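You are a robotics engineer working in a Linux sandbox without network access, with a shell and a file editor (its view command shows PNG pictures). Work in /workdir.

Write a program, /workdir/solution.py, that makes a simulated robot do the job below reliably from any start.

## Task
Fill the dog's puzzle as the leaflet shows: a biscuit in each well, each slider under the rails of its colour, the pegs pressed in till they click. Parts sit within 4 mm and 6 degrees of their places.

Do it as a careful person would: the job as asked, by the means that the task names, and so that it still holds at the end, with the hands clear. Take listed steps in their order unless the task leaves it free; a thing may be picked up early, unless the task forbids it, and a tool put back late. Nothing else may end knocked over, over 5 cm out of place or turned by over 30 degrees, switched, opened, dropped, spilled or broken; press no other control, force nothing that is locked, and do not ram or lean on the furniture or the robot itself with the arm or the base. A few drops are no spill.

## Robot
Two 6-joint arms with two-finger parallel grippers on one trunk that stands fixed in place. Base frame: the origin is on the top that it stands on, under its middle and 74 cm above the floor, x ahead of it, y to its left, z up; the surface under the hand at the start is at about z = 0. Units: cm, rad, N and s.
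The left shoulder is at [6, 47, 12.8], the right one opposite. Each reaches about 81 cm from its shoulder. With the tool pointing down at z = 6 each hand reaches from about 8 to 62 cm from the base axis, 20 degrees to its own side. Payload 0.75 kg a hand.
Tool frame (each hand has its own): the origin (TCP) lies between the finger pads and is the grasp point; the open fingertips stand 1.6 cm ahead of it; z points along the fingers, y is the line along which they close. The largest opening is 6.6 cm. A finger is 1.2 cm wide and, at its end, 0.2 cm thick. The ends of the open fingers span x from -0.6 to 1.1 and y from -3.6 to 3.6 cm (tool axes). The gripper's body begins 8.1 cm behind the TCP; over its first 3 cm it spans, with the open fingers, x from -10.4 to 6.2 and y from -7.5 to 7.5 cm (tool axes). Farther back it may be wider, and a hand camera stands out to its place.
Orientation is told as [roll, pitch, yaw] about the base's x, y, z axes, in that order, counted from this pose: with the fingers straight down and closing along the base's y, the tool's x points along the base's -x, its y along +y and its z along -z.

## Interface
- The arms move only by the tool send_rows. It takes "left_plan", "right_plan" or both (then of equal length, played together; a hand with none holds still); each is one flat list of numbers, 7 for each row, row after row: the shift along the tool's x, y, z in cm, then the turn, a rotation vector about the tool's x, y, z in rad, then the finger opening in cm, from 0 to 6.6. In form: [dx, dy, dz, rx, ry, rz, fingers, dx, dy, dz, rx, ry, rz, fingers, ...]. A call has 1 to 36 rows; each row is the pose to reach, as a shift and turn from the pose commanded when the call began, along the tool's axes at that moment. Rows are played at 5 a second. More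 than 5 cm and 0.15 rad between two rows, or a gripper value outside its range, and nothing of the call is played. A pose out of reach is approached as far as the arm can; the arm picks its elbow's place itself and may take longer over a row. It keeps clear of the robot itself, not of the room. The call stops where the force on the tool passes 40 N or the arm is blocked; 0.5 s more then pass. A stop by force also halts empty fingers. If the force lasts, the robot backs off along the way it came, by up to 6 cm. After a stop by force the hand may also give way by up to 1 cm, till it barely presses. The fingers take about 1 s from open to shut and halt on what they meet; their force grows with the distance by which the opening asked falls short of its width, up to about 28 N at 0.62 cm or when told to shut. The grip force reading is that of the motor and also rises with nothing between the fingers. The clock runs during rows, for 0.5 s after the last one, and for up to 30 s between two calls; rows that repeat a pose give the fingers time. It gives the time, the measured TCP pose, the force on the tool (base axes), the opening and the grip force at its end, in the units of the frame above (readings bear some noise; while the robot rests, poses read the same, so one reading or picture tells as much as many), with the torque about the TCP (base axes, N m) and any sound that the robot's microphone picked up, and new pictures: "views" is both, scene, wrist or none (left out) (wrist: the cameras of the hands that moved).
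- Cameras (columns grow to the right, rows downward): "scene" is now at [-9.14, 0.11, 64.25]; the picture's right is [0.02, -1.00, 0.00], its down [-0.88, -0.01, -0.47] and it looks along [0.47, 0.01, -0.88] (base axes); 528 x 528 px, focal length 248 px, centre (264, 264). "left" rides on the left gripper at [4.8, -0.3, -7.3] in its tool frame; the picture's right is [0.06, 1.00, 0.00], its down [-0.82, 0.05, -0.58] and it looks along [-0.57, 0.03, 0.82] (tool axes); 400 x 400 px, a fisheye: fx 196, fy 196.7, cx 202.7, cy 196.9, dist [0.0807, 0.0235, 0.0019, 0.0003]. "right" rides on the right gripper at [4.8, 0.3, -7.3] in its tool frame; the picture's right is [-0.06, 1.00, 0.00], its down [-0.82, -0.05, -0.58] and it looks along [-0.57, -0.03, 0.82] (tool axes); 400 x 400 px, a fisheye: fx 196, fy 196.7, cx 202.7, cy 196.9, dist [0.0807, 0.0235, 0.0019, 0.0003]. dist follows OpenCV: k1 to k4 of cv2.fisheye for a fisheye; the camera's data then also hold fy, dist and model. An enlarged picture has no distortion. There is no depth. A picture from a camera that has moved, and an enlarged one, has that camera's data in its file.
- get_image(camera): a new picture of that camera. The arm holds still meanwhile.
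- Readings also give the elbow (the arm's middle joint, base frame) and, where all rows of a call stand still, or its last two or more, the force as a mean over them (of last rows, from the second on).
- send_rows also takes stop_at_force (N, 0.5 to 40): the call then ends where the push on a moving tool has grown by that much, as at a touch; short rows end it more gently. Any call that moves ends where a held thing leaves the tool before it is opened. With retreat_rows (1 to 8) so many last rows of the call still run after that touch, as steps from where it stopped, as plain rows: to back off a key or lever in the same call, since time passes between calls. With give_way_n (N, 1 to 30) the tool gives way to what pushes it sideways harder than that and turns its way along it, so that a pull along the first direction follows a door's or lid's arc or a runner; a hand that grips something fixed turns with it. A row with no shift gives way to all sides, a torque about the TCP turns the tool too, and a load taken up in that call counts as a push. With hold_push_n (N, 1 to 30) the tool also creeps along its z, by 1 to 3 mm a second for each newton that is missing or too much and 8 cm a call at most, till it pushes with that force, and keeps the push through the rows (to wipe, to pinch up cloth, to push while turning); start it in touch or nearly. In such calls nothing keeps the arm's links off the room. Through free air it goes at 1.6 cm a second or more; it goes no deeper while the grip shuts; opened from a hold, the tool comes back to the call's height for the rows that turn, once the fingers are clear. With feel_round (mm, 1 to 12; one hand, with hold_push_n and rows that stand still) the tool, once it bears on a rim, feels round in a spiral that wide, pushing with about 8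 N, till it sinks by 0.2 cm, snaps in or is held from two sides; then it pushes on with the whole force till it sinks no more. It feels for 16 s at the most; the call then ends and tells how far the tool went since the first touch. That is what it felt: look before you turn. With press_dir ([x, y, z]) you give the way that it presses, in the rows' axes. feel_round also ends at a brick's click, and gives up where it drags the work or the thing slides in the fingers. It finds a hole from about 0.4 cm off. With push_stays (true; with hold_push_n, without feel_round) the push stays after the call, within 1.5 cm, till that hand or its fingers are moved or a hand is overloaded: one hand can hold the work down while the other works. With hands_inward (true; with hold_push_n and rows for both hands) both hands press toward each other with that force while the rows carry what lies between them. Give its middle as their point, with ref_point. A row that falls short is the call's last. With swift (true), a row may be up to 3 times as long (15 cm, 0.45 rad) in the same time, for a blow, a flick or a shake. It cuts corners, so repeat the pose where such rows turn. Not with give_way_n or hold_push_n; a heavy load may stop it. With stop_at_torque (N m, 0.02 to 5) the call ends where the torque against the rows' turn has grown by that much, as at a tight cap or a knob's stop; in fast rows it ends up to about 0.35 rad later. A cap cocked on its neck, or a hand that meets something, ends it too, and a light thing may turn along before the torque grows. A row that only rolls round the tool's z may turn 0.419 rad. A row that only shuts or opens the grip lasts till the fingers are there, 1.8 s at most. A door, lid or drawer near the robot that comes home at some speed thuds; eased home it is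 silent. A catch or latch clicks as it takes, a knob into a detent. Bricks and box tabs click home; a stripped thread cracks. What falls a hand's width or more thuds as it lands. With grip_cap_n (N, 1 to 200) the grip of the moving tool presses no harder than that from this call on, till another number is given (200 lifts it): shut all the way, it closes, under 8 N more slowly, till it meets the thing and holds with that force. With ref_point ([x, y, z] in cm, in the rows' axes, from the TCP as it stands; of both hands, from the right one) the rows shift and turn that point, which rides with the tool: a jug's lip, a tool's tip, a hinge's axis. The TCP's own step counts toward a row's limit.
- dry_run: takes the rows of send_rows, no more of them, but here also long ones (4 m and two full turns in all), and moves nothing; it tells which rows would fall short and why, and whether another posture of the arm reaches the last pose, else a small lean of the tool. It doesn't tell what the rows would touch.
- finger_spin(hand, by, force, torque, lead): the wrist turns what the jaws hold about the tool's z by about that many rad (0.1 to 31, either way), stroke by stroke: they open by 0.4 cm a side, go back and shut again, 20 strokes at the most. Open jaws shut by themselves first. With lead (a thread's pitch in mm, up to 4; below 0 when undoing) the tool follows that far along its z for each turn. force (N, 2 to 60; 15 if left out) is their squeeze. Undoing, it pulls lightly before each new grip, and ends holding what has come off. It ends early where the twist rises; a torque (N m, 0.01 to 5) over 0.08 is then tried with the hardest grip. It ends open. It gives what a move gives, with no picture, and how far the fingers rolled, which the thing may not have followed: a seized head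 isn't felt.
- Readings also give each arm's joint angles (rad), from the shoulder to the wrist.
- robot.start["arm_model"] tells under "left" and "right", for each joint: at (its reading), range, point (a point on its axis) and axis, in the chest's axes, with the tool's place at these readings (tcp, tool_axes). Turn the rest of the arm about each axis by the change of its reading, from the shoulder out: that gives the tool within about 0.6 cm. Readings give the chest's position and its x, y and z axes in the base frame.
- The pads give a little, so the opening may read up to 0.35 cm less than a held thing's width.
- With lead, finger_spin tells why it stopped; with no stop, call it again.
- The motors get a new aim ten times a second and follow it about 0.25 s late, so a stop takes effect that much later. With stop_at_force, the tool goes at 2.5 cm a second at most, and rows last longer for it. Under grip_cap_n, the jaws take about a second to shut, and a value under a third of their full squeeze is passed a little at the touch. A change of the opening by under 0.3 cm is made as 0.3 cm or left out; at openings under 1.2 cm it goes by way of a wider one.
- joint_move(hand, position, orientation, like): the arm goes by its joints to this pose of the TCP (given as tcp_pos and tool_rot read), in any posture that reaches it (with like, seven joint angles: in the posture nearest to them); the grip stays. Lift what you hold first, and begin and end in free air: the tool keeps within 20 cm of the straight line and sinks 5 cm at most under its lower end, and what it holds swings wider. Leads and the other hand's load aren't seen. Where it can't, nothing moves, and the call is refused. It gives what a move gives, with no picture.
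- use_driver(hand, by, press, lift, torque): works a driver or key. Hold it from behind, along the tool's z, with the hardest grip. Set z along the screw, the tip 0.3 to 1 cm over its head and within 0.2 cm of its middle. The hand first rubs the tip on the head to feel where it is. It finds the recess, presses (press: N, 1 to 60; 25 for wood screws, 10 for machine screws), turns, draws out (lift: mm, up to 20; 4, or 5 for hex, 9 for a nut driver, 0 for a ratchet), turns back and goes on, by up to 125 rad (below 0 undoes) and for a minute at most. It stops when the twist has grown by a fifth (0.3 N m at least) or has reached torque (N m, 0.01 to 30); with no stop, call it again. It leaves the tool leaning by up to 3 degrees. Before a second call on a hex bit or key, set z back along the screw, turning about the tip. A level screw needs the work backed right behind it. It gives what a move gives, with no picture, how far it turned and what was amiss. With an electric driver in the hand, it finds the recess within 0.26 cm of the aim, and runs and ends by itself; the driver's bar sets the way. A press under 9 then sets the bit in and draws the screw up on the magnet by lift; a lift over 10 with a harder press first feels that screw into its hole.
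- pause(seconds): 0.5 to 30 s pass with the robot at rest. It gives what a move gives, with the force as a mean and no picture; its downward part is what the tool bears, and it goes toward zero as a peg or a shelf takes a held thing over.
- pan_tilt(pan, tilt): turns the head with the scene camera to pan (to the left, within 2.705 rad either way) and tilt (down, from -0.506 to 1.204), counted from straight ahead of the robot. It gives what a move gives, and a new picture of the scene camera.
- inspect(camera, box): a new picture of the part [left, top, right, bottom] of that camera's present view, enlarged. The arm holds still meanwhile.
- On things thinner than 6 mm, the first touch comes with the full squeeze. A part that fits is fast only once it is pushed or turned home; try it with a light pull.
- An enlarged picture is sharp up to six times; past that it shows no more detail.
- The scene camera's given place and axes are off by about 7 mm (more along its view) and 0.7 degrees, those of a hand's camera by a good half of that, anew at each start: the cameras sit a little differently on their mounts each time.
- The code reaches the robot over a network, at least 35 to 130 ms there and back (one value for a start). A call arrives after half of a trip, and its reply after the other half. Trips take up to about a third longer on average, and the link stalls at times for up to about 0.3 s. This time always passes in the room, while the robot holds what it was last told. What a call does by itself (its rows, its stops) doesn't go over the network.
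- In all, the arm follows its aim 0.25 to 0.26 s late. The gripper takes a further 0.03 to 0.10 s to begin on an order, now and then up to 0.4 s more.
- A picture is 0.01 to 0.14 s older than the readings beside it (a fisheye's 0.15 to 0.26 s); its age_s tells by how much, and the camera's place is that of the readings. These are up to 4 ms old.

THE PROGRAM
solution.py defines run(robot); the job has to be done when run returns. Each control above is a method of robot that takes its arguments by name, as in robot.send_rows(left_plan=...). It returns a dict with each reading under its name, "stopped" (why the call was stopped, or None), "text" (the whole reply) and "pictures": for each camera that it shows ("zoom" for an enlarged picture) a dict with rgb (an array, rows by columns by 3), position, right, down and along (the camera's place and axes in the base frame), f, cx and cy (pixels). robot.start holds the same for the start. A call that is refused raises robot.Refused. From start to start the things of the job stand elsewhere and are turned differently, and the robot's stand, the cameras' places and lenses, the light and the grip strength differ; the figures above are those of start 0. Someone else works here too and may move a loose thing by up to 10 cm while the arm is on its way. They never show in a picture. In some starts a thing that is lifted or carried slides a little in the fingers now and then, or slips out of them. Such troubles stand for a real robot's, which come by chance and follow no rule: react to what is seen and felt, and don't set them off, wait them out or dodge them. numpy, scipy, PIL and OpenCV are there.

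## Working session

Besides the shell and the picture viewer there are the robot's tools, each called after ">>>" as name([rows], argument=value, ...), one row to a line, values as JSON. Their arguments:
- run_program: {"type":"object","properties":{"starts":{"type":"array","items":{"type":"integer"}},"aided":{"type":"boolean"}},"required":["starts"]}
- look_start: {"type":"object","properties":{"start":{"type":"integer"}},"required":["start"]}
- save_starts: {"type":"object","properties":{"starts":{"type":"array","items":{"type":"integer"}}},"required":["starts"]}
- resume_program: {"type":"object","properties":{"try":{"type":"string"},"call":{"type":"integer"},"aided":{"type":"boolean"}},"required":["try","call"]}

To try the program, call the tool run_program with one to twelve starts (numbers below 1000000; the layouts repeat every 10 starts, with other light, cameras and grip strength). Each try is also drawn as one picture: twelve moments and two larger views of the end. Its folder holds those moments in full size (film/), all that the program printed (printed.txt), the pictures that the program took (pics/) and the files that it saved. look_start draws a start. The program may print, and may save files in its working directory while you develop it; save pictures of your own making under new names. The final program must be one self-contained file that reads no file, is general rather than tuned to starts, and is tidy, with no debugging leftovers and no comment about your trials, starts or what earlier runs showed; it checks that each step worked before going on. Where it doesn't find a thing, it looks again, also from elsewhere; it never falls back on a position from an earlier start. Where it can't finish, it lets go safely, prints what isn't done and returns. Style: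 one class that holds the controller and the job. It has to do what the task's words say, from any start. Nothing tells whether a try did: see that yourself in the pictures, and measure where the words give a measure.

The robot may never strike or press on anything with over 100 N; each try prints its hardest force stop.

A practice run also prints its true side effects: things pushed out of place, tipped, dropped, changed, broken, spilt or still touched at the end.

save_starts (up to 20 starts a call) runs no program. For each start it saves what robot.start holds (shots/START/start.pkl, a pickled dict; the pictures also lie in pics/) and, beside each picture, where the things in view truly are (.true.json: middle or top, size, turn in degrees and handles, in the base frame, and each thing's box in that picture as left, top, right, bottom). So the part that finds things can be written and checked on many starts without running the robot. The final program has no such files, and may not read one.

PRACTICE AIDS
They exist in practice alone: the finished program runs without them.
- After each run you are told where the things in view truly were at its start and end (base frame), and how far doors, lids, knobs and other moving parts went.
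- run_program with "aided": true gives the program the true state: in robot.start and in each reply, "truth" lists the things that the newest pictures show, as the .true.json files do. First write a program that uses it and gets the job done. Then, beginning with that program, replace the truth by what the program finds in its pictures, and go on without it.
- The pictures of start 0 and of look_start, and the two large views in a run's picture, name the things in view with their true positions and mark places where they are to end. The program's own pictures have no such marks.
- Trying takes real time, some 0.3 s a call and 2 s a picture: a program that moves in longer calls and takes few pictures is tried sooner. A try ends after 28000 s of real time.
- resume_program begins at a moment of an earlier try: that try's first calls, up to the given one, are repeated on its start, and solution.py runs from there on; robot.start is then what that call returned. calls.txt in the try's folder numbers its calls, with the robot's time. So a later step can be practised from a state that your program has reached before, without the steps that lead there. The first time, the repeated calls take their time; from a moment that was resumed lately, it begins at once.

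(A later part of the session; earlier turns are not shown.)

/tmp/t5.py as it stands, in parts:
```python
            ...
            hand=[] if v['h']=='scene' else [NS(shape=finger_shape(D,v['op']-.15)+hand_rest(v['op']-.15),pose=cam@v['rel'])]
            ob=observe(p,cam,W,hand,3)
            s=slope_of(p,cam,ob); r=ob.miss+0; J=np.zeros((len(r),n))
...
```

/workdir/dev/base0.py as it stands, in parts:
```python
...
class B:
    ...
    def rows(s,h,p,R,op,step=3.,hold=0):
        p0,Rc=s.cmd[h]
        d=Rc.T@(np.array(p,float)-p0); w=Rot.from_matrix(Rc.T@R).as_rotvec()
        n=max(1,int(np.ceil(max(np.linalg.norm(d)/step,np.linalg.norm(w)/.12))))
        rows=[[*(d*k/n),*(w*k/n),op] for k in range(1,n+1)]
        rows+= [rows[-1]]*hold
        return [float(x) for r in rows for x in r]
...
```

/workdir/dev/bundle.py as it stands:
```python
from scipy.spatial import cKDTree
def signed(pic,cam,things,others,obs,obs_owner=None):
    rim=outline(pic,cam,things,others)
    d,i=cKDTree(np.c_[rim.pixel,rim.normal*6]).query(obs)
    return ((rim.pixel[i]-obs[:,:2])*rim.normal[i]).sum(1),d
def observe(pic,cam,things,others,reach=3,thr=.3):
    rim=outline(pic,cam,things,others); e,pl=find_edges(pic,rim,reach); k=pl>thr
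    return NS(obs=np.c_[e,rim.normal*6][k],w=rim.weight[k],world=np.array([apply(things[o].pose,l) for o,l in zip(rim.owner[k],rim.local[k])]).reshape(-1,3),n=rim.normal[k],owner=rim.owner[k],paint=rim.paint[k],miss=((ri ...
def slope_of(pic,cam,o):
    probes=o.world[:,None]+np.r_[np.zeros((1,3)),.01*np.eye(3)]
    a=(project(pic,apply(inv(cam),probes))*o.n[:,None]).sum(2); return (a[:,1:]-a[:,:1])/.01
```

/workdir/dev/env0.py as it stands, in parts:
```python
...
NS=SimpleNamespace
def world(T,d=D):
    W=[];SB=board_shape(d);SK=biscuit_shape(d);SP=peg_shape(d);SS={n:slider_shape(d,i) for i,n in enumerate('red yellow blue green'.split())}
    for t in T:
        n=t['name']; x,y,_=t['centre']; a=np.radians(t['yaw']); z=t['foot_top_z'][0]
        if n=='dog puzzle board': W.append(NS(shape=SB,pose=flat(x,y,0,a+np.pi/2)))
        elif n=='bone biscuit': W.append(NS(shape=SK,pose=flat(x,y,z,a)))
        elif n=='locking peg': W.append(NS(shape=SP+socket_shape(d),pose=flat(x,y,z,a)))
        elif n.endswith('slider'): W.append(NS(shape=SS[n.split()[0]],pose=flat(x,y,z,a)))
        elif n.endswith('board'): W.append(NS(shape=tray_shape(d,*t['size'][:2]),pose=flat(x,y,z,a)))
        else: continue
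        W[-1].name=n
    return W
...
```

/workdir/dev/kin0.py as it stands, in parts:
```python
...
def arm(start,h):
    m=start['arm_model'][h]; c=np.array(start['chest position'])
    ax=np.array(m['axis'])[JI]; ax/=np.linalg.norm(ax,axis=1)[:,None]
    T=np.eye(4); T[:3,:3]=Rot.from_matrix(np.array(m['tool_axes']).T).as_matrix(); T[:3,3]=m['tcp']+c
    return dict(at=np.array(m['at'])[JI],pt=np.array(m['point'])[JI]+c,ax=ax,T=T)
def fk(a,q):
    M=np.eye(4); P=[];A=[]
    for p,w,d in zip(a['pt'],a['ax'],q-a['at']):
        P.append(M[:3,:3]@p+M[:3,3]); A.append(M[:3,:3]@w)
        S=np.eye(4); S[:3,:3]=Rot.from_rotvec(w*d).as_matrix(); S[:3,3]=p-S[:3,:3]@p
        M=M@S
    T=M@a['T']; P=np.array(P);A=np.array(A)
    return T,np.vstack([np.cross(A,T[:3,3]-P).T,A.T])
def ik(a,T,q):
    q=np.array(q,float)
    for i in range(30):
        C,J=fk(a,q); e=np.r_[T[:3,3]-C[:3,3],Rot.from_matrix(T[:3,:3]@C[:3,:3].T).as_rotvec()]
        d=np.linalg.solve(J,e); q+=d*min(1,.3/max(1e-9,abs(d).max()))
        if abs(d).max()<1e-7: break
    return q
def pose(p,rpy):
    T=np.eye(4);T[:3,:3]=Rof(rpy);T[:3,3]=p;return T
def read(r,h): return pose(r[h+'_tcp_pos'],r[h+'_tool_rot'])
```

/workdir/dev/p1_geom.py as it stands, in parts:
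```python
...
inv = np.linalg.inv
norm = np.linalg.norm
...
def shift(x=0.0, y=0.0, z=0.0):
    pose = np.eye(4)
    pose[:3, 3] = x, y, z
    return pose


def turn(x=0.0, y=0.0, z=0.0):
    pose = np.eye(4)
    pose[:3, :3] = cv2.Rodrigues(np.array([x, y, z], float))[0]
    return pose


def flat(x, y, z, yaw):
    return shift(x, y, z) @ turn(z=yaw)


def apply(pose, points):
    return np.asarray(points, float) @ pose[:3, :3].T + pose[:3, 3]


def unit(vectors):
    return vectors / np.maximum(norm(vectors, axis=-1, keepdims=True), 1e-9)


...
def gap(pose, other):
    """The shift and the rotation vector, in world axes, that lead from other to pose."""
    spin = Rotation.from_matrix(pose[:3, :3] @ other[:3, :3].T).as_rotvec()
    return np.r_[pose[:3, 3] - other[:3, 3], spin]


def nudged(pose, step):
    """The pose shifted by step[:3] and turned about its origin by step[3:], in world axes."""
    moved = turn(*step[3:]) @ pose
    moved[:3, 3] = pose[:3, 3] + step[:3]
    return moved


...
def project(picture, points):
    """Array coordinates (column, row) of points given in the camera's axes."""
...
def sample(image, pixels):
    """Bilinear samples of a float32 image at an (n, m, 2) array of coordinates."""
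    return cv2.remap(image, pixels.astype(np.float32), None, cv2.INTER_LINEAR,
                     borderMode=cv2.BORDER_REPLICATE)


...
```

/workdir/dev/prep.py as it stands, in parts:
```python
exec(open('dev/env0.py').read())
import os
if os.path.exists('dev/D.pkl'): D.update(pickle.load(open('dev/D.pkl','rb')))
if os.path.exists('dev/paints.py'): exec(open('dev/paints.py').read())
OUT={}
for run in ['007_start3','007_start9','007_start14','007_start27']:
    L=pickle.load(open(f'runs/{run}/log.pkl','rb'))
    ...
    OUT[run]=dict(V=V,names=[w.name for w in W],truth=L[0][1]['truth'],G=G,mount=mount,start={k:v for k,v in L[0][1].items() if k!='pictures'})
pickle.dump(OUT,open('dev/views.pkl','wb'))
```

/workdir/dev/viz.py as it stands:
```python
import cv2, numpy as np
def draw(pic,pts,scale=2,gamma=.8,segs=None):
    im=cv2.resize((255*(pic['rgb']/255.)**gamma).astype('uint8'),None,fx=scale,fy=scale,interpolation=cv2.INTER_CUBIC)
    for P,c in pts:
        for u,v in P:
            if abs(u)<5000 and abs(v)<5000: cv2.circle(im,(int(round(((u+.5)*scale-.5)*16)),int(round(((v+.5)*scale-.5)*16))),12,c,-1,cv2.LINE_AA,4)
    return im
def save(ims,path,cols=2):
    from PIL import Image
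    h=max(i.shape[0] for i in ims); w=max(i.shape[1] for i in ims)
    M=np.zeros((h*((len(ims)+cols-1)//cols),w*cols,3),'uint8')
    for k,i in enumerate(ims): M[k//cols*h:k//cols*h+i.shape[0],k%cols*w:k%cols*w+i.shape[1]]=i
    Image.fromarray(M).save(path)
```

```bash
cd /workdir; sed -i 's/            ob=observe(p,cam,W,hand,3)/            if len(outline(p,cam,W,hand).pixel)==0: continue\n            ob=observe(p,cam,W,hand,3)\n            if len(ob.w)<5: continue/' /tmp/t5.py; time python /tmp/t5.py
```

```text
0 0.41789143532515016 {'zt': 2.987, 'zf': 2.409, 'xc': 4.012, 'ri': 1.863, 'ro': 3.153, 'y0': 0.598, 'y1': 6.303, 'rb': 3.04, 'wx': 1.432, 'w0': 1.204, 'w1': 5.98, 'hy': 7.713, 'hd': 0.954, 'st': 0.529, 'sc': 0.276, 'kr': 1.073, 'kc': 0.327, 'sl': 2.984, 'sw': 2.291, 'kh': 3.022, 'br': 0.542, 'bx': 1.553, 'by': 0.474, 'bw': 0.588, 'bh': 1.227, 'bH': 1.285, 'pr': 1.353, 'pt': 0.969, 'p1': 4.833, 'p2': 3.765, 'p3': 3.54, 'pb': 1.059, 'ps': 0.849, 'so': 1.634, 'sh': 2.12, 'pH': 5.238}
1 0.3651991486549511 {'zt': 3.005, 'zf': 2.412, 'xc': 4.018, 'ri': 1.864, 'ro': 3.159, 'y0': 0.599, 'y1': 6.303, 'rb': 3.057, 'wx': 1.439, 'w0': 1.207, 'w1': 5.988, 'hy': 7.72, 'hd': 0.957, 'st': 0.546, 'sc': 0.263, 'kr': 1.085, 'kc': 0.329, 'sl': 2.976, 'sw': 2.285, 'kh': 3.024, 'br': 0.538, 'bx': 1.555, 'by': 0.476, 'bw': 0.581, 'bh': 1.238, 'bH': 1.277, 'pr': 1.356, 'pt': 0.94, 'p1': 4.827, 'p2': 3.662, 'p3': 3.488, 'pb': 1.121, 'ps': 0.884, 'so': 1.667, 'sh': 2.122, 'pH': 5.269}
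2 0.34538182616233676 {'zt': 3.015, 'zf': 2.412, 'xc': 4.021, 'ri': 1.864, 'ro': 3.162, 'y0': 0.6, 'y1': 6.304, 'rb': 3.065, 'wx': 1.443, 'w0': 1.209, 'w1': 5.991, 'hy': 7.724, 'hd': 0.96, 'st': 0.556, 'sc': 0.254, 'kr': 1.091, 'kc': 0.327, 'sl': 2.97, 'sw': 2.282, 'kh': 3.023, 'br': 0.537, 'bx': 1.556, 'by': 0.477, 'bw': 0.578, 'bh': 1.24, 'bH': 1.271, 'pr': 1.357, 'pt': 0.926, 'p1': 4.822, 'p2': 3.627, 'p3': 3.456, 'pb': 1.18, 'ps': 0.9, 'so': 1.71, 'sh': 2.119, 'pH': 5.285}
3 0.3356715068221148 {'zt': 3.022, 'zf': 2.412, 'xc': 4.022, 'ri': 1.865, 'ro': 3.164, 'y0': 0.601, 'y1': 6.304, 'rb': 3.069, 'wx': 1.445, 'w0': 1.211, 'w1': 5.992, 'hy': 7.726, 'hd': 0.963, 'st': 0.563, 'sc': 0.249, 'kr': 1.094, 'kc': 0.326, 'sl': 2.967, 'sw': 2.28, 'kh': 3.023, 'br': 0.536, 'bx': 1.557, 'by': 0.478, 'bw': 0.577, 'bh': 1.238, 'bH': 1.267, 'pr': 1.358, 'pt': 0.922, 'p1': 4.82, 'p2': 3.613, 'p3': 3.465, 'pb': 1.236, 'ps': 0.908, 'so': 1.75, 'sh': 2.119, 'pH': 5.292}
real	1m15.116s
user	1m43.214s
sys	0m1.170s
```

```bash
cd /workdir; python - <<'E'
import pickle
D=pickle.load(open('dev/D1.pkl','rb'))
D.update(zt=3.06,zf=2.4,xc=4.0,ri=1.85,ro=3.15,y0=.6,y1=6.3,rb=3.08,wx=1.44,w0=1.2,w1=5.99,hy=7.72,hd=.96,st=.58,sc=.25,kr=1.1,kc=.32,sl=2.98,sw=2.29,kh=3.0,br=.54,bx=1.555,by=.475,bw=.58,bh=1.24,bH=1.28,pr=1.35,pt=.93,p1=4.8,p2=3.62,p3=3.46,pb=1.22,ps=.9,so=1.8,sh=2.1,pH=5.25)
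pickle.dump(D,open('dev/D.pkl','wb'))
E
python dev/prep.py >/dev/null; cat > /tmp/t6.py <<'E'
exec(open('dev/env0.py').read()); D.update(pickle.load(open('dev/D.pkl','rb')))
O=pickle.load(open('dev/views.pkl','rb'))
ims=[]
for run in ['007_start3','007_start9','007_start14']:
    o=O[run]; V=[v for v in o['V'] if v['h']!='scene']; bi=o['names'].index('dog puzzle board')
    for k,(cx,y0,y1) in ((12,(-4,-13,-9)),(-4,(4,9,13)),(-3,(-4,9,13))):
        v=V[k]; B=v['W'][bi]; p=v['pic']
        xs=np.arange(-3.5,3.5,.0125); rows=[]
        for z in (3.06,2.4):
            ys=np.linspace(y0,y1,100); g=np.stack(np.meshgrid(xs+cx,ys),-1); g=np.concatenate([g,np.full(g.shape[:2]+(1,),z)],-1)
            im=sample(p['rgb'].astype('float32'),project(p,apply(inv(v['cam'])@B,g))); im=im/np.percentile(im,95)*230
            rows+=[im,np.repeat(im.mean(0)[None],30,0)]
            tick=np.zeros((10,len(xs),3)); 
            for t in(2.3,2.4,2.5,2.6):
                for s in(1,-1): tick[:,np.abs(xs-s*t).argmin()]=255
            rows.append(tick)
        ims.append(np.vstack(rows).clip(0,255).astype('uint8'))
        print(run,k,'cam in board',apply(inv(B),v['cam'][:3,3]))
save(ims,'/tmp/a.png',3)
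E
python /tmp/t6.py
```

```text
007_start3 12 cam in board [ -4.71  -12.225  17.377]
007_start3 -4 cam in board [ 4.337 15.158 14.989]
007_start3 -3 cam in board [-3.958 16.878 12.235]
007_start9 12 cam in board [ -3.823 -13.144  17.365]
007_start9 -4 cam in board [ 3.051 14.992 15.562]
007_start9 -3 cam in board [-4.715 17.035 12.671]
007_start14 12 cam in board [ -4.675 -12.223  16.852]
007_start14 -4 cam in board [ 3.943 15.705 16.368]
007_start14 -3 cam in board [-4.045 17.565 13.497]
```

View /tmp/a.png

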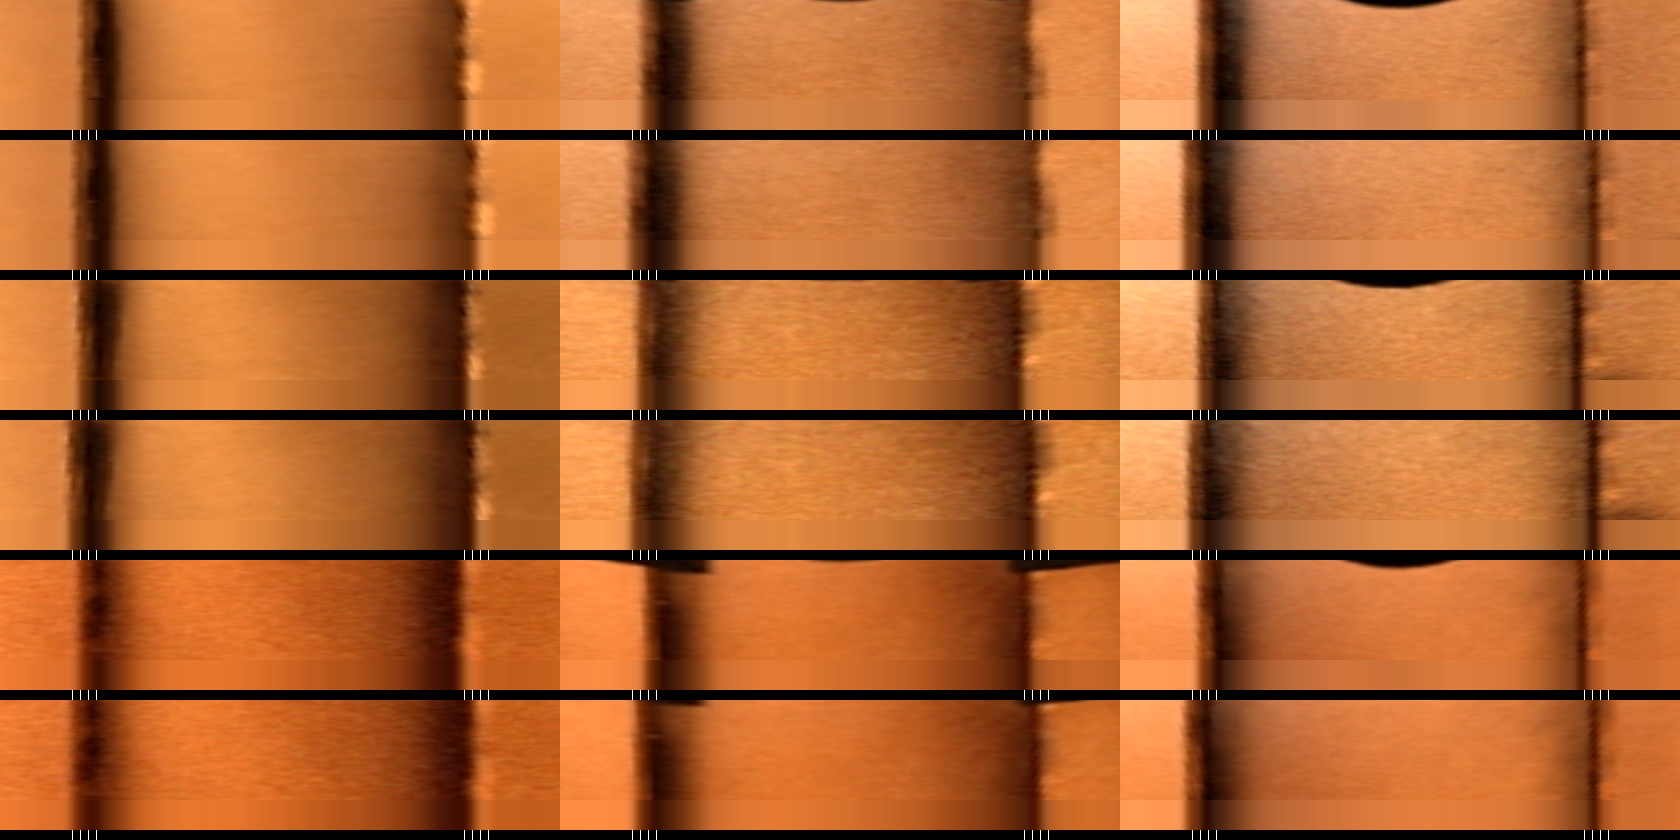

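```bash
cd /workdir; cat > /tmp/t7.py <<'E'
exec(open('dev/env0.py').read())
O=pickle.load(open('dev/views.pkl','rb'))
data=[]
for run,o in O.items():
    for h in('right','left'):
        a=kin0.arm(o['start'],h); S=[]
        for v in o['V']:
            if v['h']==h and v['t']=='pic' and v['share']>.55:
                q=np.array(v['read'][h+'_joint angles'])[kin0.JI]; T,J=kin0.fk(a,q); rd=kin0.read(v['read'],h)
                qc=kin0.ik(a,kin0.pose(v['read']['cmd'][1][0],[0,0,0]) @ np.eye(4),q) if 0 else None
                C=np.eye(4); C[:3,3]=v['read']['cmd'][1][0]; C[:3,:3]=v['read']['cmd'][1][1]; qc=kin0.ik(a,C,q)
                S.append(NS(q=q,J=J,T=T,e=gap(v['cam']@v['rel'],rd),sp=v['spread'],lag=qc-q))
        data.append((run,h,S))
def grav(s):
    # torque about each joint of a unit weight at the tcp
    return -s.J[2]/50
for name in 'ABCD':
    print('model',name); allr=[]; 
    for run,h,S in data:
        rows=[]
        for s in S:
            M=[s.J*0.03]
            if name>='B': M.append(s.J[:,1:4]*grav(s)[1:4]*.02)
            if name>='C': M.append(np.r_[s.T[:3,:3],np.zeros((3,3))]*.1); M.append(np.r_[np.zeros((3,3)),s.T[:3,:3]]*.005)
            if name>='D': M.append(s.J*np.sign(s.lag)*.002)
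            rows.append(np.hstack(M))
        w=np.array([1/.07]*3+[1/.004]*3)
        A=np.vstack([r*w[:,None] for r in rows]); b=np.concatenate([s.e*w for s in S])
        x=np.linalg.solve(A.T@A+np.eye(A.shape[1]),A.T@b)
        # leave-one-out
        res=[]
        for i in range(1,len(S)):
            k=np.ones(len(b),bool); k[6*i:6*i+6]=False
            if i==1: k[:6]=False
            xi=np.linalg.solve(A[k].T@A[k]+np.eye(A.shape[1]),A[k].T@b[k]); res.append(S[i].e-rows[i]@xi)
        res=np.array(res); allr.append(res)
        if name in'AB': print(run,h,'off deg',np.degrees(x[:6]*.03).round(1),np.degrees(x[6:9]*.02).round(1),'loo rms',res[:,:3].std(0).round(2),np.degrees(res[:,3:].std(0)).round(2))
    r=np.vstack(allr); print(' all',np.sqrt((r[:,:3]**2).mean(0)),np.degrees(np.sqrt((r[:,3:]**2).mean(0))))
E
python /tmp/t7.py
```

```text
model A
007_start3 right off deg [ 1.4 -0.6  0.3 -0.7 -2.2  0.9] [] loo rms [0.3  0.18 0.08] [0.18 0.25 0.1 ]
007_start3 left off deg [-1.1 -0.8  0.4  3.  -0.2 -4.7] [] loo rms [0.14 0.16 0.18] [0.23 0.27 0.15]
007_start9 right off deg [-0.6  0.  -0.   0.6  0.6 -1.9] [] loo rms [0.05 0.15 0.17] [0.61 0.38 0.23]
007_start9 left off deg [ 0.6 -0.5  0.6  0.7 -1.7  0.8] [] loo rms [0.14 0.26 0.25] [0.26 0.48 0.08]
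007_start14 right off deg [ 1.5  0.2 -0.4 -3.5 -0.4 -1.3] [] loo rms [0.19 0.09 0.08] [0.11 0.58 0.1 ]
007_start14 left off deg [-1.4  0.4 -1.   2.   2.3 -3.1] [] loo rms [0.21 0.26 0.11] [0.4  0.28 0.14]
007_start27 right off deg [ 1.6 -0.6  0.5 -1.5 -2.   2.1] [] loo rms [0.25 0.21 0.15] [0.17 0.42 0.12]
007_start27 left off deg [ 1.3  0.5 -0.7 -2.7 -0.1 -0.3] [] loo rms [0.31 0.22 0.16] [0.54 0.45 0.16]
 all [0.228 0.206 0.156] [0.378 0.449 0.161]
model B
007_start3 right off deg [ 1.4 -0.8 -0.3 -0.8 -2.2  0.9] [0.2 1.1 3.3] loo rms [0.27 0.16 0.07] [0.28 0.34 0.07]
007_start3 left off deg [-1.1 -1.6  0.7  3.1 -0.3 -4.6] [ 0.8 -0.2  1.2] loo rms [0.14 0.16 0.09] [0.28 0.33 0.14]
007_start9 right off deg [-0.6  0.2  0.4  0.6  0.6 -1.9] [-0.2 -0.7 -1.4] loo rms [0.04 0.16 0.19] [0.59 0.4  0.26]
007_start9 left off deg [ 0.6 -1.5  1.3  0.7 -1.8  0.9] [ 1.  -0.9  2.5] loo rms [0.14 0.26 0.16] [0.28 0.54 0.08]
007_start14 right off deg [ 1.4  0.1 -1.  -3.5 -0.4 -1.4] [0.1 1.  0.4] loo rms [0.19 0.06 0.09] [0.16 0.58 0.11]
007_start14 left off deg [-1.4  1.2 -1.9  2.   2.3 -3.1] [-0.9  1.3 -0.4] loo rms [0.2  0.28 0.08] [0.39 0.33 0.13]
007_start27 right off deg [ 1.6 -1.3 -0.2 -1.4 -2.1  2. ] [0.6 1.3 2.2] loo rms [0.23 0.17 0.09] [0.39 0.43 0.08]
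007_start27 left off deg [ 1.3  0.1  0.  -2.6 -0.1 -0.2] [ 0.5 -1.2  1.9] loo rms [0.28 0.22 0.16] [0.64 0.49 0.21]
 all [0.208 0.203 0.125] [0.42  0.47  0.162]
model C
 all [0.187 0.217 0.118] [0.403 0.423 0.15 ]
model D
 all [0.2   0.208 0.126] [0.418 0.418 0.18 ]
```

```bash
cd /workdir; cat > /tmp/t8.py <<'E'
src=open('/tmp/t7.py').read(); exec(src[:src.index("for name in 'ABCD'")])
def skew(v): return np.array([[0,-v[2],v[1]],[v[2],0,-v[0]],[-v[1],v[0],0]])
def feats(s,a,h,names):
    M=[s.J*0.03]; p=s.T[:3,3]
    # joint points
    Mx=np.eye(4); P=[];F=[]
    for pt,w,d in zip(a['pt'],a['ax'],s.q-a['at']):
        P.append(apply(Mx,pt)); S=np.eye(4); S[:3,:3]=Rotation.from_rotvec(w*d).as_matrix(); S[:3,3]=pt-S[:3,:3]@pt; Mx=Mx@S; F.append(Mx[:3,:3])
    if 'g' in names: M.append(s.J[:,1:4]*grav(s)[1:4]*.02)
    if 'b' in names: M.append(np.r_[np.eye(3),np.zeros((3,3))]*.3); M.append(np.r_[-skew(p-P[0]),np.eye(3)]*.008)
    if 'l' in names:
        for k in (1,2,3,4): M.append(np.r_[F[k],np.zeros((3,3))]*.15)
    if 't' in names:
        for k in (0,1,2,3,4): M.append(np.r_[-skew(p-P[k])@F[k],F[k]]*.005)
    if 's' in names: M.append(s.J*(s.q-a['at'])*.01)
    if 'h' in names: M.append(s.J*np.sin(s.q)*.01); M.append(s.J*np.cos(s.q)*.01)
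    if 'H' in names: M.append(s.J*np.sin(2*s.q)*.005); M.append(s.J*np.cos(2*s.q)*.005)
    if 'k' in names: M.append(s.J*np.sign(s.lag)*.002)
    if 'c' in names: M.append(np.r_[s.T[:3,:3],np.zeros((3,3))]*.1); M.append(np.r_[np.zeros((3,3)),s.T[:3,:3]]*.005)
    return np.hstack(M)
for names in ['','g','gb','gl','gt','gs','gh','gH','gk','gbl','gbs','gbk','gbsk','gblts','gbltshk','gbltshkc']:
    allr=[]
    for run,h,S in data:
        a=kin0.arm(O[run]['start'],h); rows=[feats(s,a,h,names) for s in S]
        w=np.array([1/.05]*3+[1/.003]*3)
        A=np.vstack([r*w[:,None] for r in rows]); b=np.concatenate([s.e*w for s in S])
        for i in range(1,len(S)):
            k=np.ones(len(b),bool); k[6*i:6*i+6]=False
            if i==1: k[:6]=False
            xi=np.linalg.solve(A[k].T@A[k]+np.eye(A.shape[1]),A[k].T@b[k]); allr.append(S[i].e-rows[i]@xi)
    r=np.array(allr); print(names.ljust(10),np.sqrt((r[:,:3]**2).mean(0)),np.degrees(np.sqrt((r[:,3:]**2).mean(0))))
E
python /tmp/t8.py
```

```text
           [0.228 0.207 0.155] [0.379 0.45  0.161]
g          [0.202 0.204 0.13 ] [0.432 0.478 0.167]
gb         [0.099 0.123 0.119] [0.42  0.491 0.14 ]
gl         [0.136 0.218 0.125] [0.403 0.426 0.169]
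gt         [0.164 0.223 0.128] [0.381 0.434 0.182]
gs         [0.197 0.193 0.166] [0.472 0.483 0.418]
gh         [0.199 0.198 0.144] [0.464 0.493 0.384]
gH         [0.198 0.202 0.135] [0.466 0.513 0.284]
gk         [0.223 0.195 0.179] [0.474 0.484 0.202]
gbl        [0.111 0.108 0.113] [0.4   0.466 0.124]
gbs        [0.105 0.122 0.117] [0.42  0.471 0.238]
gbk        [0.114 0.14  0.128] [0.454 0.493 0.146]
gbsk       [0.117 0.136 0.12 ] [0.436 0.48  0.241]
gblts      [0.117 0.105 0.115] [0.369 0.457 0.205]
gbltshk    [0.129 0.126 0.129] [0.394 0.467 0.281]
gbltshkc   [0.114 0.115 0.116] [0.351 0.491 0.271]
```

```bash
cd /workdir; cat > /tmp/t9.py <<'E'
exec(open('dev/env0.py').read())
for run in ['007_start3','007_start9','007_start14','007_start27']:
    L=pickle.load(open(f'runs/{run}/log.pkl','rb')); st=L[0][1]
    for h in('right','left'):
        a=kin0.arm(st,h); X=[];Y=[];Q=[]
        for t,r in L:
            if t=='go' and r['cmd'][0]==h:
                q=np.array(r[h+'_joint angles'])[kin0.JI]; T,J=kin0.fk(a,q); C=np.eye(4); C[:3,3]=r['cmd'][1][0]; C[:3,:3]=r['cmd'][1][1]
                lag=kin0.ik(a,C,q)-kin0.ik(a,kin0.read(r,h),q); tau=J.T@np.r_[np.array(r[h+'_wrist_force'])/100,r[h+'_wrist_torque']]
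                X.append(lag);Y.append(tau);Q.append(q)
        X=np.array(X);Y=np.array(Y)
        f=[np.polyfit(X[:,j],Y[:,j],1) for j in range(6)]
        print(run,h,'kp',np.array([-k[0] for k in f]).round(1),'off',np.array([k[1] for k in f]).round(2),'res',np.array([np.std(np.polyval(f[j],X[:,j])-Y[:,j]) for j in range(6)]).round(2))
        if run=='007_start9':
            for x,q in zip(X,Q): print('    ',q.round(2),(x*1000).round(0))
print(st['arm_model']['right']['range']); print(r.keys()); print([r for t,r in L if t=='go'][-1]['text'])
E
python /tmp/t9.py
```

```text
007_start3 right kp [ -6.4  -7.1 140.4   9.4  99.   -0.9] off [0.03 0.18 0.18 0.12 0.12 0.02] res [0.21 0.4  0.88 0.14 0.67 0.02]
007_start3 left kp [-21.7   4.4 105.   -3.1 -20.4   0.8] off [ 0.04  0.06  0.3  -0.06  0.4  -0.01] res [0.07 0.33 0.91 0.05 0.69 0.02]
007_start9 right kp [ 14.2   7.9 105.6  -6.4  -3.1   1.4] off [ 0.02  0.08 -0.07 -0.08  0.19 -0.01] res [0.15 0.37 0.86 0.07 0.75 0.02]
     [ 0.38 -0.74  2.15 -0.06  1.57  0.37] [  2. -12.   4.  -1.   2.   4.]
     [ 1.05 -0.22  1.79 -0.1   1.43  0.56] [-10.   5. -14.  18.  -1. -15.]
     [ 1.02  0.23  1.45 -0.02  1.3   0.03] [-2. -4.  1. 11. -5. -7.]
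     [ 1.02  0.23  1.45 -0.02  1.3   0.03] [-2. -5.  2. 11. -4. -7.]
     [ 1.25 -0.21  2.44 -0.45  0.84  1.45] [  0. -29.  10.  12.  -9.  -4.]
     [ 1.03 -0.59  2.71 -0.39  0.85  1.18] [ -7. -10.   2.  19.   2. -19.]
     [ 1.12 -0.41  2.4  -0.38  1.03  1.28] [ 7. -3. -5. 11.  6.  5.]
     [ 0.84 -0.34  2.38 -0.26  0.82  0.69] [ -2.   3. -10.  18.   3. -16.]
     [ 0.39 -0.31  2.35 -0.05  0.76  0.12] [-0.  2. -8. 10.  5. -5.]
     [ 1.02 -0.23  2.17 -0.03  0.86  0.03] [  2.   7. -16.  19.   6. -13.]
     [ 1.23  0.1   1.9  -0.01  1.15 -0.26] [  5.   2. -11.  13.   5.  -9.]
     [ 1.    0.16  1.92  0.22  0.77 -0.64] [ -4.   3.   1.  26.  -3. -17.]
     [ 1.1   0.4   1.52  0.21  0.83 -0.52] [  1.   3. -14.  13.   8.  -0.]
     [ 1.26  0.3   1.76  0.1   0.77 -0.3 ] [  0. -35.  -2.  16.   3.  -8.]
     [ 0.94 -0.47  2.14 -0.15  1.38  0.95] [ -5. -17.   2.  11.   6.   2.]
007_start9 left kp [-10.4  -3.6 136.1   7.2 -49.1   1.1] off [ 0.2   0.31 -0.67  0.18  0.29 -0.  ] res [0.26 0.37 0.56 0.05 0.87 0.03]
     [ 0.57 -0.43  2.03 -0.01  1.55  0.07] [ -6. -12.  -0.   7.   7. -10.]
     [ 0.58 -0.16  1.91 -0.01  1.39  0.58] [ -2.  11. -13.   7.   3.   2.]
     [ 0.58 -0.15  1.9  -0.01  1.39  0.58] [-6.  4. -5.  7.  2. -7.]
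     [ 1.14  0.02  2.05 -0.02  1.08 -0.42] [ -1.   3.  -8.  17.  -6. -16.]
     [ 0.48 -0.14  2.32  0.52  0.83 -1.41] [ -3. -18.   4.  15.   4.  -8.]
     [ 1.05 -0.07  2.04  0.08  1.02 -0.56] [ -8.   8. -15.  23.   9. -18.]
     [ 1.1   0.46  1.4  -0.02  1.28 -0.53] [  3.   7. -21.  17.  10.  -2.]
     [ 1.19  0.22  1.87  0.19  0.79 -0.56] [  7. -30.   1.  23.  -8. -11.]
     [ 1.33  0.71  1.06  0.18  0.9  -0.39] [  4.  -1. -20.  18.   6.   0.]
     [ 1.2   0.86  0.78  0.23  1.05 -0.52] [  0.   2. -20.  20.   6.  -1.]
007_start14 right kp [ 20.6  -2.4 112.7   3.9 -36.   -0.3] off [ 0.02  0.21 -0.09  0.04  0.26 -0.01] res [0.2  0.39 0.95 0.1  0.77 0.02]
007_start14 left kp [ 20.8 -15.  125.4   6.1 -95.4   0.5] off [ 0.1   0.14 -0.16 -0.09  0.32  0.01] res [0.23 0.52 0.67 0.13 0.69 0.02]
007_start27 right kp [ 13.4  -4.9 193.4  -2.8 107.4   0.1] off [-0.03  0.21 -0.17 -0.04 -0.18  0.  ] res [0.16 0.42 0.76 0.13 0.8  0.02]
007_start27 left kp [ 13.6  -7.9 171.6   8.5 -11.2   2.6] off [ 0.18  0.08 -0.54 -0.01  0.38  0.01] res [0.27 0.39 0.69 0.12 0.82 0.02]
[[-3.05433, 3.05433], [-1.81514, 1.22173], [0.0, 0.0], [0.03491, 3.10669], [-3.05433, 3.05433], [-1.8326, 2.19911], [-3.05433, 3.05433]]
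dict_keys(['stopped', 'text', 'taken', 'truth', 'pictures'])
t: 57.1
left_tcp_pos: [29.09, -8.23, 9.54]
left_tool_rot: [0.009, -0.527, -1.572]
left_wrist_force: [-3.9, 6.3, -0.7]
left_mean force: [-3.15, 6.16, -0.73]
left_wrist_torque: [-0.08, -0.08, 0.07]
left_opening: 2.54
left_gripper_force: 0.1
left_joint angles: [1.101, 0.59, 0.0, 1.237, 0.295, 0.853, -0.611]
left_elbow: [15.8, 27.69, 34.42]
right_tcp_pos: [22.0, -29.94, 19.9]
right_tool_rot: [-0.01, -0.18, 0.005]
right_wrist_force: [0.5, 0.8, -1.2]
right_mean force: [0.53, 1.23, 0.09]
right_wrist_torque: [0.06, -0.02, -0.01]
right_opening: 2.52
right_gripper_force: 0.0
right_joint angles: [0.948, -0.482, 0.0, 2.14, -0.154, 1.388, 0.963]
right_elbow: [1.01, -54.0, 42.2]
left joints allow a turn about the tool's z of: [2.443, -3.665]
chest position: [0.0, -0.01, 12.8]
chest axes: [[1.0, 0.0, 0.0], [0.0, 1.0, 0.0], [0.0, 0.0, 1.0]]
head pan, tilt: [-0.028, 1.105]
```

```bash
cd /workdir; cat > dev/p4_arm.py <<'E'


# ---------------------------------------------------------------- kinematics

JOINTS = [0, 1, 3, 4, 5, 6]
FINGERS_DOWN = turn(y=np.pi)


def hand_pose(place, yaw, tilt=0.0):
    """A tool pose with the fingers down, leaning away from the hand's camera by the tilt."""
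    return flat(*place, yaw) @ turn(y=-tilt) @ FINGERS_DOWN


def chain_of(start, side):
    model = start["arm_model"][side]
    chest = np.array(start["chest position"])
    tool = shift(*(chest + model["tcp"]))
    tool[:3, :3] = Rotation.from_matrix(np.array(model["tool_axes"]).T).as_matrix()
    return SimpleNamespace(angles=np.array(model["at"])[JOINTS], limits=np.array(model["range"])[JOINTS], tool=tool,
                           points=np.array(model["point"])[JOINTS] + chest, axes=unit(np.array(model["axis"])[JOINTS]))


def forward(chain, angles):
    """The tool's pose at these joint angles, and how it shifts and turns with each of them."""
    link = np.eye(4)
    points, axes = np.zeros((2, 6, 3))
    for k, (point, axis, change) in enumerate(zip(chain.points, chain.axes, angles - chain.angles)):
        points[k], axes[k] = apply(link, point), link[:3, :3] @ axis
        link = link @ shift(*point) @ turn(*(axis * change)) @ shift(*-point)
    pose = link @ chain.tool
    return pose, np.c_[np.cross(axes, pose[:3, 3] - points), axes].T


def inverse(chain, pose, angles):
    """The joint angles, near the given ones, that bring the tool to the pose; None if there are none."""
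    for _ in range(40):
        here, jacobian = forward(chain, angles)
        step = np.linalg.lstsq(jacobian, gap(pose, here), rcond=None)[0]
        angles = angles + step * min(1.0, 0.3 / max(np.abs(step).max(), 1e-9))
        if np.abs(step).max() < 1e-4:
            return angles
    return None


def between(start, end, longest, widest):
    """Evenly spaced poses after start up to end, no farther apart than the given shift and turn."""
    change = gap(end, start)
    count = max(1, int(np.ceil(max(norm(change[:3]) / longest, norm(change[3:]) / widest))))
    return [nudged(start, change * k / count) for k in range(1, count + 1)]
E
cat > dev/x1.py <<'E'
import pickle
class X:
    def __init__(s,robot):
        s.robot=robot; s.log=[]; s.arms={}
        for h in('left','right'):
            a=SimpleNamespace(side=h,chain=chain_of(robot.start,h),opening=6.6,edges=np.array([[-.004,-.015,-.01,-.004,-.005,-.007],[.004,.005,.007,.004,.005,.007]]))
            s.arms[h]=a
        s.take(robot.start)
        for a in s.arms.values(): a.cmd=a.read; a.qc=a.q
    def take(s,r):
        s.r=r
        for h,a in s.arms.items():
            a.read=shift(*r[h+'_tcp_pos']); a.read[:3,:3]=Rotation.from_euler('xyz',r[h+'_tool_rot']).as_matrix(); a.read=a.read@FINGERS_DOWN
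            a.q=inverse(a.chain,a.read,np.array(r[h+'_joint angles'])[JOINTS])
    def send(s,a,poses,hold=1,**kw):
        path=[]; last=a.cmd
        for p in poses: path+=between(last,p,3,.12); last=p
        path+=[last]*hold
        rows=[[*gap(inv(a.cmd)@p,np.eye(4)),a.opening] for p in path]
        r=s.robot.send_rows(**{a.side+'_plan':[float(x) for x in np.ravel(rows)]},**kw); a.cmd=last; s.take(r); a.qc=inverse(a.chain,a.cmd,a.q)
        if r['stopped']: print('STOP',r['stopped'])
        s.log.append(dict(h=a.side,q=a.q,qc=a.qc,r={k:v for k,v in r.items() if k!='pictures'}))
        return r
    def sync(s,a,pose):
        r=s.robot.joint_move(hand=a.side,position=pose[:3,3].tolist(),orientation=Rotation.from_matrix((pose@FINGERS_DOWN)[:3,:3]).as_euler('xyz').tolist())
        s.take(r); a.cmd=pose; a.qc=inverse(a.chain,pose,a.q); print('sync lag',((a.qc-a.q)*1000).round(0),r['t'],r['stopped'])
    def step(s,a,pose,hold=1):
        q=inverse(a.chain,pose,a.q); d=q-a.q; up=(d>0).astype(int); act=np.abs(d)>.0007
        lag=np.where(act,a.edges[up,range(6)],a.qc-q)
        s.send(a,[forward(a.chain,q+lag)[0]],hold)
        a.edges[up[act],np.flatnonzero(act)]=(a.qc-a.q)[act]
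        e=gap(a.read,pose); print('  err mm',(e[:3]*10).round(1),'deg',np.degrees(e[3:]).round(1),'dq',(d*1000).round(0),'left',((q-a.q)*1000).round(0),'lag',((a.qc-a.q)*1000).round(0))
def run(robot):
    np.set_printoptions(precision=2,suppress=True,linewidth=200)
    x=X(robot); R=x.arms['right']; L=x.arms['left']
    x.send(L,[hand_pose([25,35,22],-.5)])
    x.sync(R,hand_pose([24,-25,22],.6))
    x.send(R,[R.cmd]); print('hold lag',((R.qc-R.q)*1000).round(0))
    for P in([hand_pose([22,-8,12],1.57,.1),hand_pose([22,-8,10],1.57,.1)],[hand_pose([24,7,12],1.57,.4),hand_pose([24,7,10],1.57,.4),hand_pose([24.3,7,10],1.57,.4)]):
        for p in P:
            print('target',p[:3,3])
            for i in range(5): x.step(R,p)
    R.opening=0.
    x.send(R,[hand_pose([34,-8,14],1.,0)]); x.send(R,[hand_pose([34,-8,4],1.,0)])
    for z in list(np.arange(3,-4.1,-.5))+[-3,-2,-1,0,1,2,3,4]:
        r=x.send(R,[hand_pose([34,-8,z],1.,0)],2); print(z,R.read[:3,3],'F',r['right_mean force'],r['right_wrist_torque'],'lag',((R.qc-R.q)*1000).round(0))
        if r['stopped']: print(r['text']); break
    for i in range(2):
        r=x.send(R,[R.cmd],2); print('hold',R.read[:3,3],r['right_mean force'])
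    r=x.send(R,[shift(0,0,3)@R.cmd],2); print('up3',R.read[:3,3],r['right_mean force'])
    pickle.dump(x.log,open('log.pkl','wb'))
E
cat dev/p1_geom.py dev/p4_arm.py dev/x1.py > solution.py
```

```text
(no output)
```

>>> run_program(starts=[0])

```text
start 0: the program crashed; ended at 46 s after 38 calls; force stops 1, the hardest at 48 N; side effects: none; picture: runs/008_start0/film.png
truly, at the start (base frame, cm): dog puzzle board middle [20.5, -0.9, 1.7], turned -84.0 degrees; bone biscuit middle [19.9, -19.9, 1.6], turned 1.0 degrees; red slider middle [20.0, 21.9, 2.4], turned -90.0 degrees; bone biscuit middle [19.6, -24.8, 1.6], turned -9.0 degrees; yellow slider middle [20.0, 31.5, 2.4], turned -90.0 degrees; bone biscuit middle [19.2, -29.7, 1.6], turned 1.0 degrees; blue slider middle [29.0, 21.9, 2.4], turned -90.0 degrees; bone biscuit middle [18.9, -34.6, 1.6], turned -9.0 degrees; green slider middle [29.0, 31.5, 2.4], turned -90.0 degrees; locking peg middle [27.4, -23.7, 3.5], turned -94.0 degrees; locking peg middle [26.9, -31.7, 3.5], turned -94.0 degrees; locking peg middle [33.9, -24.2, 3.5], turned -94.0 degrees; locking peg middle [33.4, -32.2, 3.5], turned -94.0 degrees; slider board middle [24.5, 26.7, 0.5], turned -90.0 degrees; leaflet middle [49.4, -38.9, 13.3], turned -89.0 degrees; biscuit board middle [26.2, -27.7, 1.1], turned -94.0 degrees
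truly, at the end (base frame, cm): dog puzzle board middle [20.5, -0.9, 1.7], turned -84.0 degrees; bone biscuit middle [19.9, -19.9, 1.6], turned 1.0 degrees; red slider middle [20.0, 21.9, 2.4], turned -90.0 degrees; bone biscuit middle [19.6, -24.8, 1.6], turned -9.0 degrees; yellow slider middle [20.0, 31.5, 2.4], turned -90.0 degrees; bone biscuit middle [19.2, -29.7, 1.6], turned 1.0 degrees; blue slider middle [29.0, 21.9, 2.4], turned -90.0 degrees; bone biscuit middle [18.9, -34.6, 1.6], turned -9.0 degrees; green slider middle [29.0, 31.5, 2.4], turned -90.0 degrees; locking peg middle [27.4, -23.7, 3.5], turned -94.0 degrees; locking peg middle [26.9, -31.7, 3.5], turned -94.0 degrees; locking peg middle [33.9, -24.2, 3.5], turned -94.0 degrees; locking peg middle [33.4, -32.2, 3.5], turned -94.0 degrees; biscuit board middle [26.2, -27.7, 1.1], turned -94.0 degrees; slider board middle [24.5, 26.7, 0.5], turned -90.0 degrees; leaflet middle [49.4, -38.9, 13.3], turned -89.0 degrees
.  0. -0.] lag [  1. -45. -12.  -2.  -1.   2.]
  err mm [0.9 0.3 0.6] deg [ 0.  -0.3  0.1] dq [-0. -1. -2. -1.  0. -0.] left [ 0. -1.  3.  4. -1. -0.] lag [  1. -45.  -9.   3.  -2.   2.]
  err mm [0.9 0.4 0.6] deg [ 0.1 -0.3  0. ] dq [ 0. -1.  3.  4. -1. -0.] left [-0. -0.  2.  4.  1. -1.] lag [  1. -44.   1.   1.  -1.   1.]
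target [24.3  7.  10. ]
  err mm [-0.1 -0.5 -0.2] deg [ 0.1 -0.   0.1] dq [-6.  4. -4.  6.  4. -7.] left [ 0.  2. -5. -1.  3.  3.] lag [ -1.  -4. -13.  -0.   2.   4.]
  err mm [ 0.  -0.4 -0.1] deg [ 0.1 -0.  -0.1] dq [ 0.  2. -5. -1.  3.  3.] left [ 0.  2. -4. -0.  3. -0.] lag [ -1.  -2. -17.   2.   5.   1.]
  err mm [ 0.1 -0.3 -0.1] deg [ 0.1 -0.  -0.1] dq [ 0.  2. -4. -0.  3. -0.] left [ 0.  1. -3. -0.  3. -0.] lag [ -1.  -1. -20.   2.   8.   2.]
  err mm [ 0.4  0.2 -1.2] deg [ 0.   0.  -0.1] dq [ 0.  1. -3. -0.  3. -0.] left [ 0. -2. -0. -0.  3. -0.] lag [ -1.  -3. -21.   3.  10.   2.]
  err mm [0.3 1.  2.5] deg [0.  0.2 0.1] dq [ 0. -2. -0. -0.  3. -0.] left [  1.  -3.  13.  -4. -13.   3.] lag [ -0. -47.  -7.  -1.  -2.   5.]
3.0 [33.77 -8.11  2.62] F [0.56, 0.99, 1.58] [-0.06, 0.13, 0.01] lag [ -3.  -2. -11.   0.   8.   1.]
2.5 [33.83 -8.05  2.22] F [0.72, 1.35, 1.98] [-0.07, 0.08, -0.02] lag [-2. -3. -5.  0.  3.  1.]
2.0 [33.81 -8.06  1.76] F [-0.14, 0.7, 6.1] [-0.16, 0.17, 0.0] lag [-3. -1. -7.  0.  4. -1.]
1.5 [33.81 -8.06  1.76] F [-3.18, -3.18, 15.22] [-0.31, 0.23, -0.01] lag [-3.  6. -2.  0. -9. -1.]
1.0 [33.8  -8.07  1.76] F [-4.53, -5.2, 20.13] [-0.23, 0.19, 0.02] lag [ -3.  18.  -4.  -0. -12.  -0.]
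0.5 [33.8  -8.06  1.76] F [-7.88, -9.07, 25.06] [-0.48, 0.29, -0.02] lag [ -3.  26.   1.  -0. -25.  -1.]
0.0 [33.8  -8.06  1.75] F [-9.98, -12.45, 34.17] [-0.66, 0.43, 0.01] lag [ -3.  35.   3.  -0. -34.  -0.]
STOP stopped in row 2 (right hand): the force on the tool passed its limit at 48 N (the readings are from after the stop); the commanded pose is now the measured one
Traceback (most recent call last):
  File "solution.py", line 266, in run
    r=x.send(R,[hand_pose([34,-8,z],1.,0)],2); print(z,R.read[:3,3],'F',r['right_mean force'],r['right_wrist_torque'],'lag',((R.qc-R.q)*1000).round(0))
                                                                        ~^^^^^^^^^^^^^^^^^^^^
KeyError: 'right_mean force'
```

```bash
cd /workdir; head -28 runs/008_start0/printed.txt
```

```text
sync lag [  7. -26.   2.  -2.  -2.   2.] 3.5 None
hold lag [  5. -24.  -2.  -2.  -0.   2.]
target [22. -8. 12.]
  err mm [-1.7 -0.9 -4.9] deg [-0.3  0.4  0.2] dq [ 283.  421. -182.   40. -356. -705.] left [-1. -5. -9. -5.  6.  5.] lag [  3.  -0. -19.  -1.   1.  -2.]
  err mm [1.8 0.5 0. ] deg [-0.2 -0.1 -0.5] dq [-1. -5. -9. -5.  6.  5.] left [ 2. -5.  8.  4. -5. -8.] lag [ -2. -20. -11.   0.  -0.  -1.]
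  err mm [-1.8 -2.3 -4.9] deg [-0.8  0.2  0.2] dq [ 2. -5.  8.  4. -5. -8.] left [-3. -5. -9.  2. -0.  0.] lag [  1. -25.  -2.   1.   1.  -2.]
  err mm [ 0.  -0.8 -2.5] deg [-0.4 -0.   0.2] dq [-3. -5. -9.  2. -0.  0.] left [-0. -4. -2.  3.  0.  3.] lag [ -3. -29. -14.   4.   1.   0.]
  err mm [ 0.1 -0.4 -1.5] deg [-0.3  0.  -0.2] dq [-0. -4. -2.  3.  0.  3.] left [-0. -3. -0.  2. -1. -4.] lag [ -3. -33. -14.   6.   0.  -6.]
target [22. -8. 10.]
  err mm [-1.4 -0.1 -0.5] deg [-0.2  0.5 -0.2] dq [ -0.  19.  39.   4. -62.  -7.] left [ 0. -3.  3. -7. -7. -1.] lag [-2. -3.  0. -1. -6. -3.]
  err mm [ 0.3 -0.6 -1.5] deg [-0.1  0.   0.1] dq [ 0. -3.  3. -7. -7. -1.] left [ 1. -2. -3.  1.  3.  2.] lag [ -2. -34.  -3.   1.  -3.  -1.]
  err mm [0.8 0.5 0.7] deg [-0.1 -0.   0.2] dq [ 1. -2. -3.  1.  3.  2.] left [ 1. -2.  6.  0. -5.  5.] lag [  2. -36.  -9.   0.  -5.  -0.]
  err mm [0.3 0.6 1.1] deg [ 0.3 -0.2  0.2] dq [ 1. -2.  6.  0. -5.  5.] left [ 0.  3. -1. -0.  4.  4.] lag [  2. -33.  -4.   0.   1.   4.]
  err mm [-0.3  0.4 -0.5] deg [ 0.1 -0.  -0. ] dq [ 0.  3. -1. -0.  4.  4.] left [-1. -1. -1. -0.  2. -1.] lag [ 1. -4. -9.  0. -2.  3.]
target [24.  7. 12.]
  err mm [-0.8 -2.8 -3.2] deg [-0.9 -0.1  0.1] dq [  36.  300. -491.  122.  -86.   -7.] left [-2. -1. -6.  9. -7. -4.] lag [ -0.  -5. -15.   9.  -6.  -5.]
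  err mm [ 0.3  1.4 -0.4] deg [0.3 0.2 0. ] dq [-2. -1. -6.  9. -7. -4.] left [ 1. -3.  3. -6.  4.  3.] lag [ -2.  -7. -12.   3.  -3.  -2.]
  err mm [ 0.9 -0.6 -2.7] deg [-0.2  0.1 -0.3] dq [ 1. -3.  3. -6.  4.  3.] left [ 1. -3. -3.  1.  2. -4.] lag [  1. -36.  -6.   2.  -0.  -1.]
  err mm [-0.1  0.1 -0.7] deg [-0.1  0.1  0.1] dq [ 1. -3. -3.  1.  2. -4.] left [ 0. -3.  2. -2. -3.  2.] lag [  2. -39. -10.   1.  -3.   0.]
  err mm [-0.2  0.3 -0.3] deg [-0.1  0.1  0.1] dq [ 0. -3.  2. -2. -3.  2.] left [ 0. -3.  4. -1. -4.  1.] lag [  1. -42.  -2.   1.  -7.   1.]
target [24.  7. 10.]
  err mm [-0.2  1.2 -0.3] deg [ 0.3  0.1 -0. ] dq [  0.  13.  46.   5. -61. -10.] left [ 0. -2.  1. -5.  5.  2.] lag [ 1. -6. -1. -3. -2.  2.]
  err mm [ 0.  -0.3 -1.9] deg [-0.1  0.1 -0. ] dq [ 0. -2.  1. -5.  5.  2.] left [ 1. -2. -2. -2.  2.  1.] lag [  2. -44.  -4.  -1.  -1.   2.]
  err mm [-0.4 -0.4 -1.1] deg [-0.1  0.1 -0. ] dq [ 1. -2. -2. -2.  2.  1.] left [-0. -1. -2. -1.  0. -0.] lag [  1. -45. -12.  -2.  -1.   2.]
  err mm [0.9 0.3 0.6] deg [ 0.  -0.3  0.1] dq [-0. -1. -2. -1.  0. -0.] left [ 0. -1.  3.  4. -1. -0.] lag [  1. -45.  -9.   3.  -2.   2.]
  err mm [0.9 0.4 0.6] deg [ 0.1 -0.3  0. ] dq [ 0. -1.  3.  4. -1. -0.] left [-0. -0.  2.  4.  1. -1.] lag [  1. -44.   1.   1.  -1.   1.]
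target [24.3  7.  10. ]
  err mm [-0.1 -0.5 -0.2] deg [ 0.1 -0.   0.1] dq [-6.  4. -4.  6.  4. -7.] left [ 0.  2. -5. -1.  3.  3.] lag [ -1.  -4. -13.  -0.   2.   4.]
```

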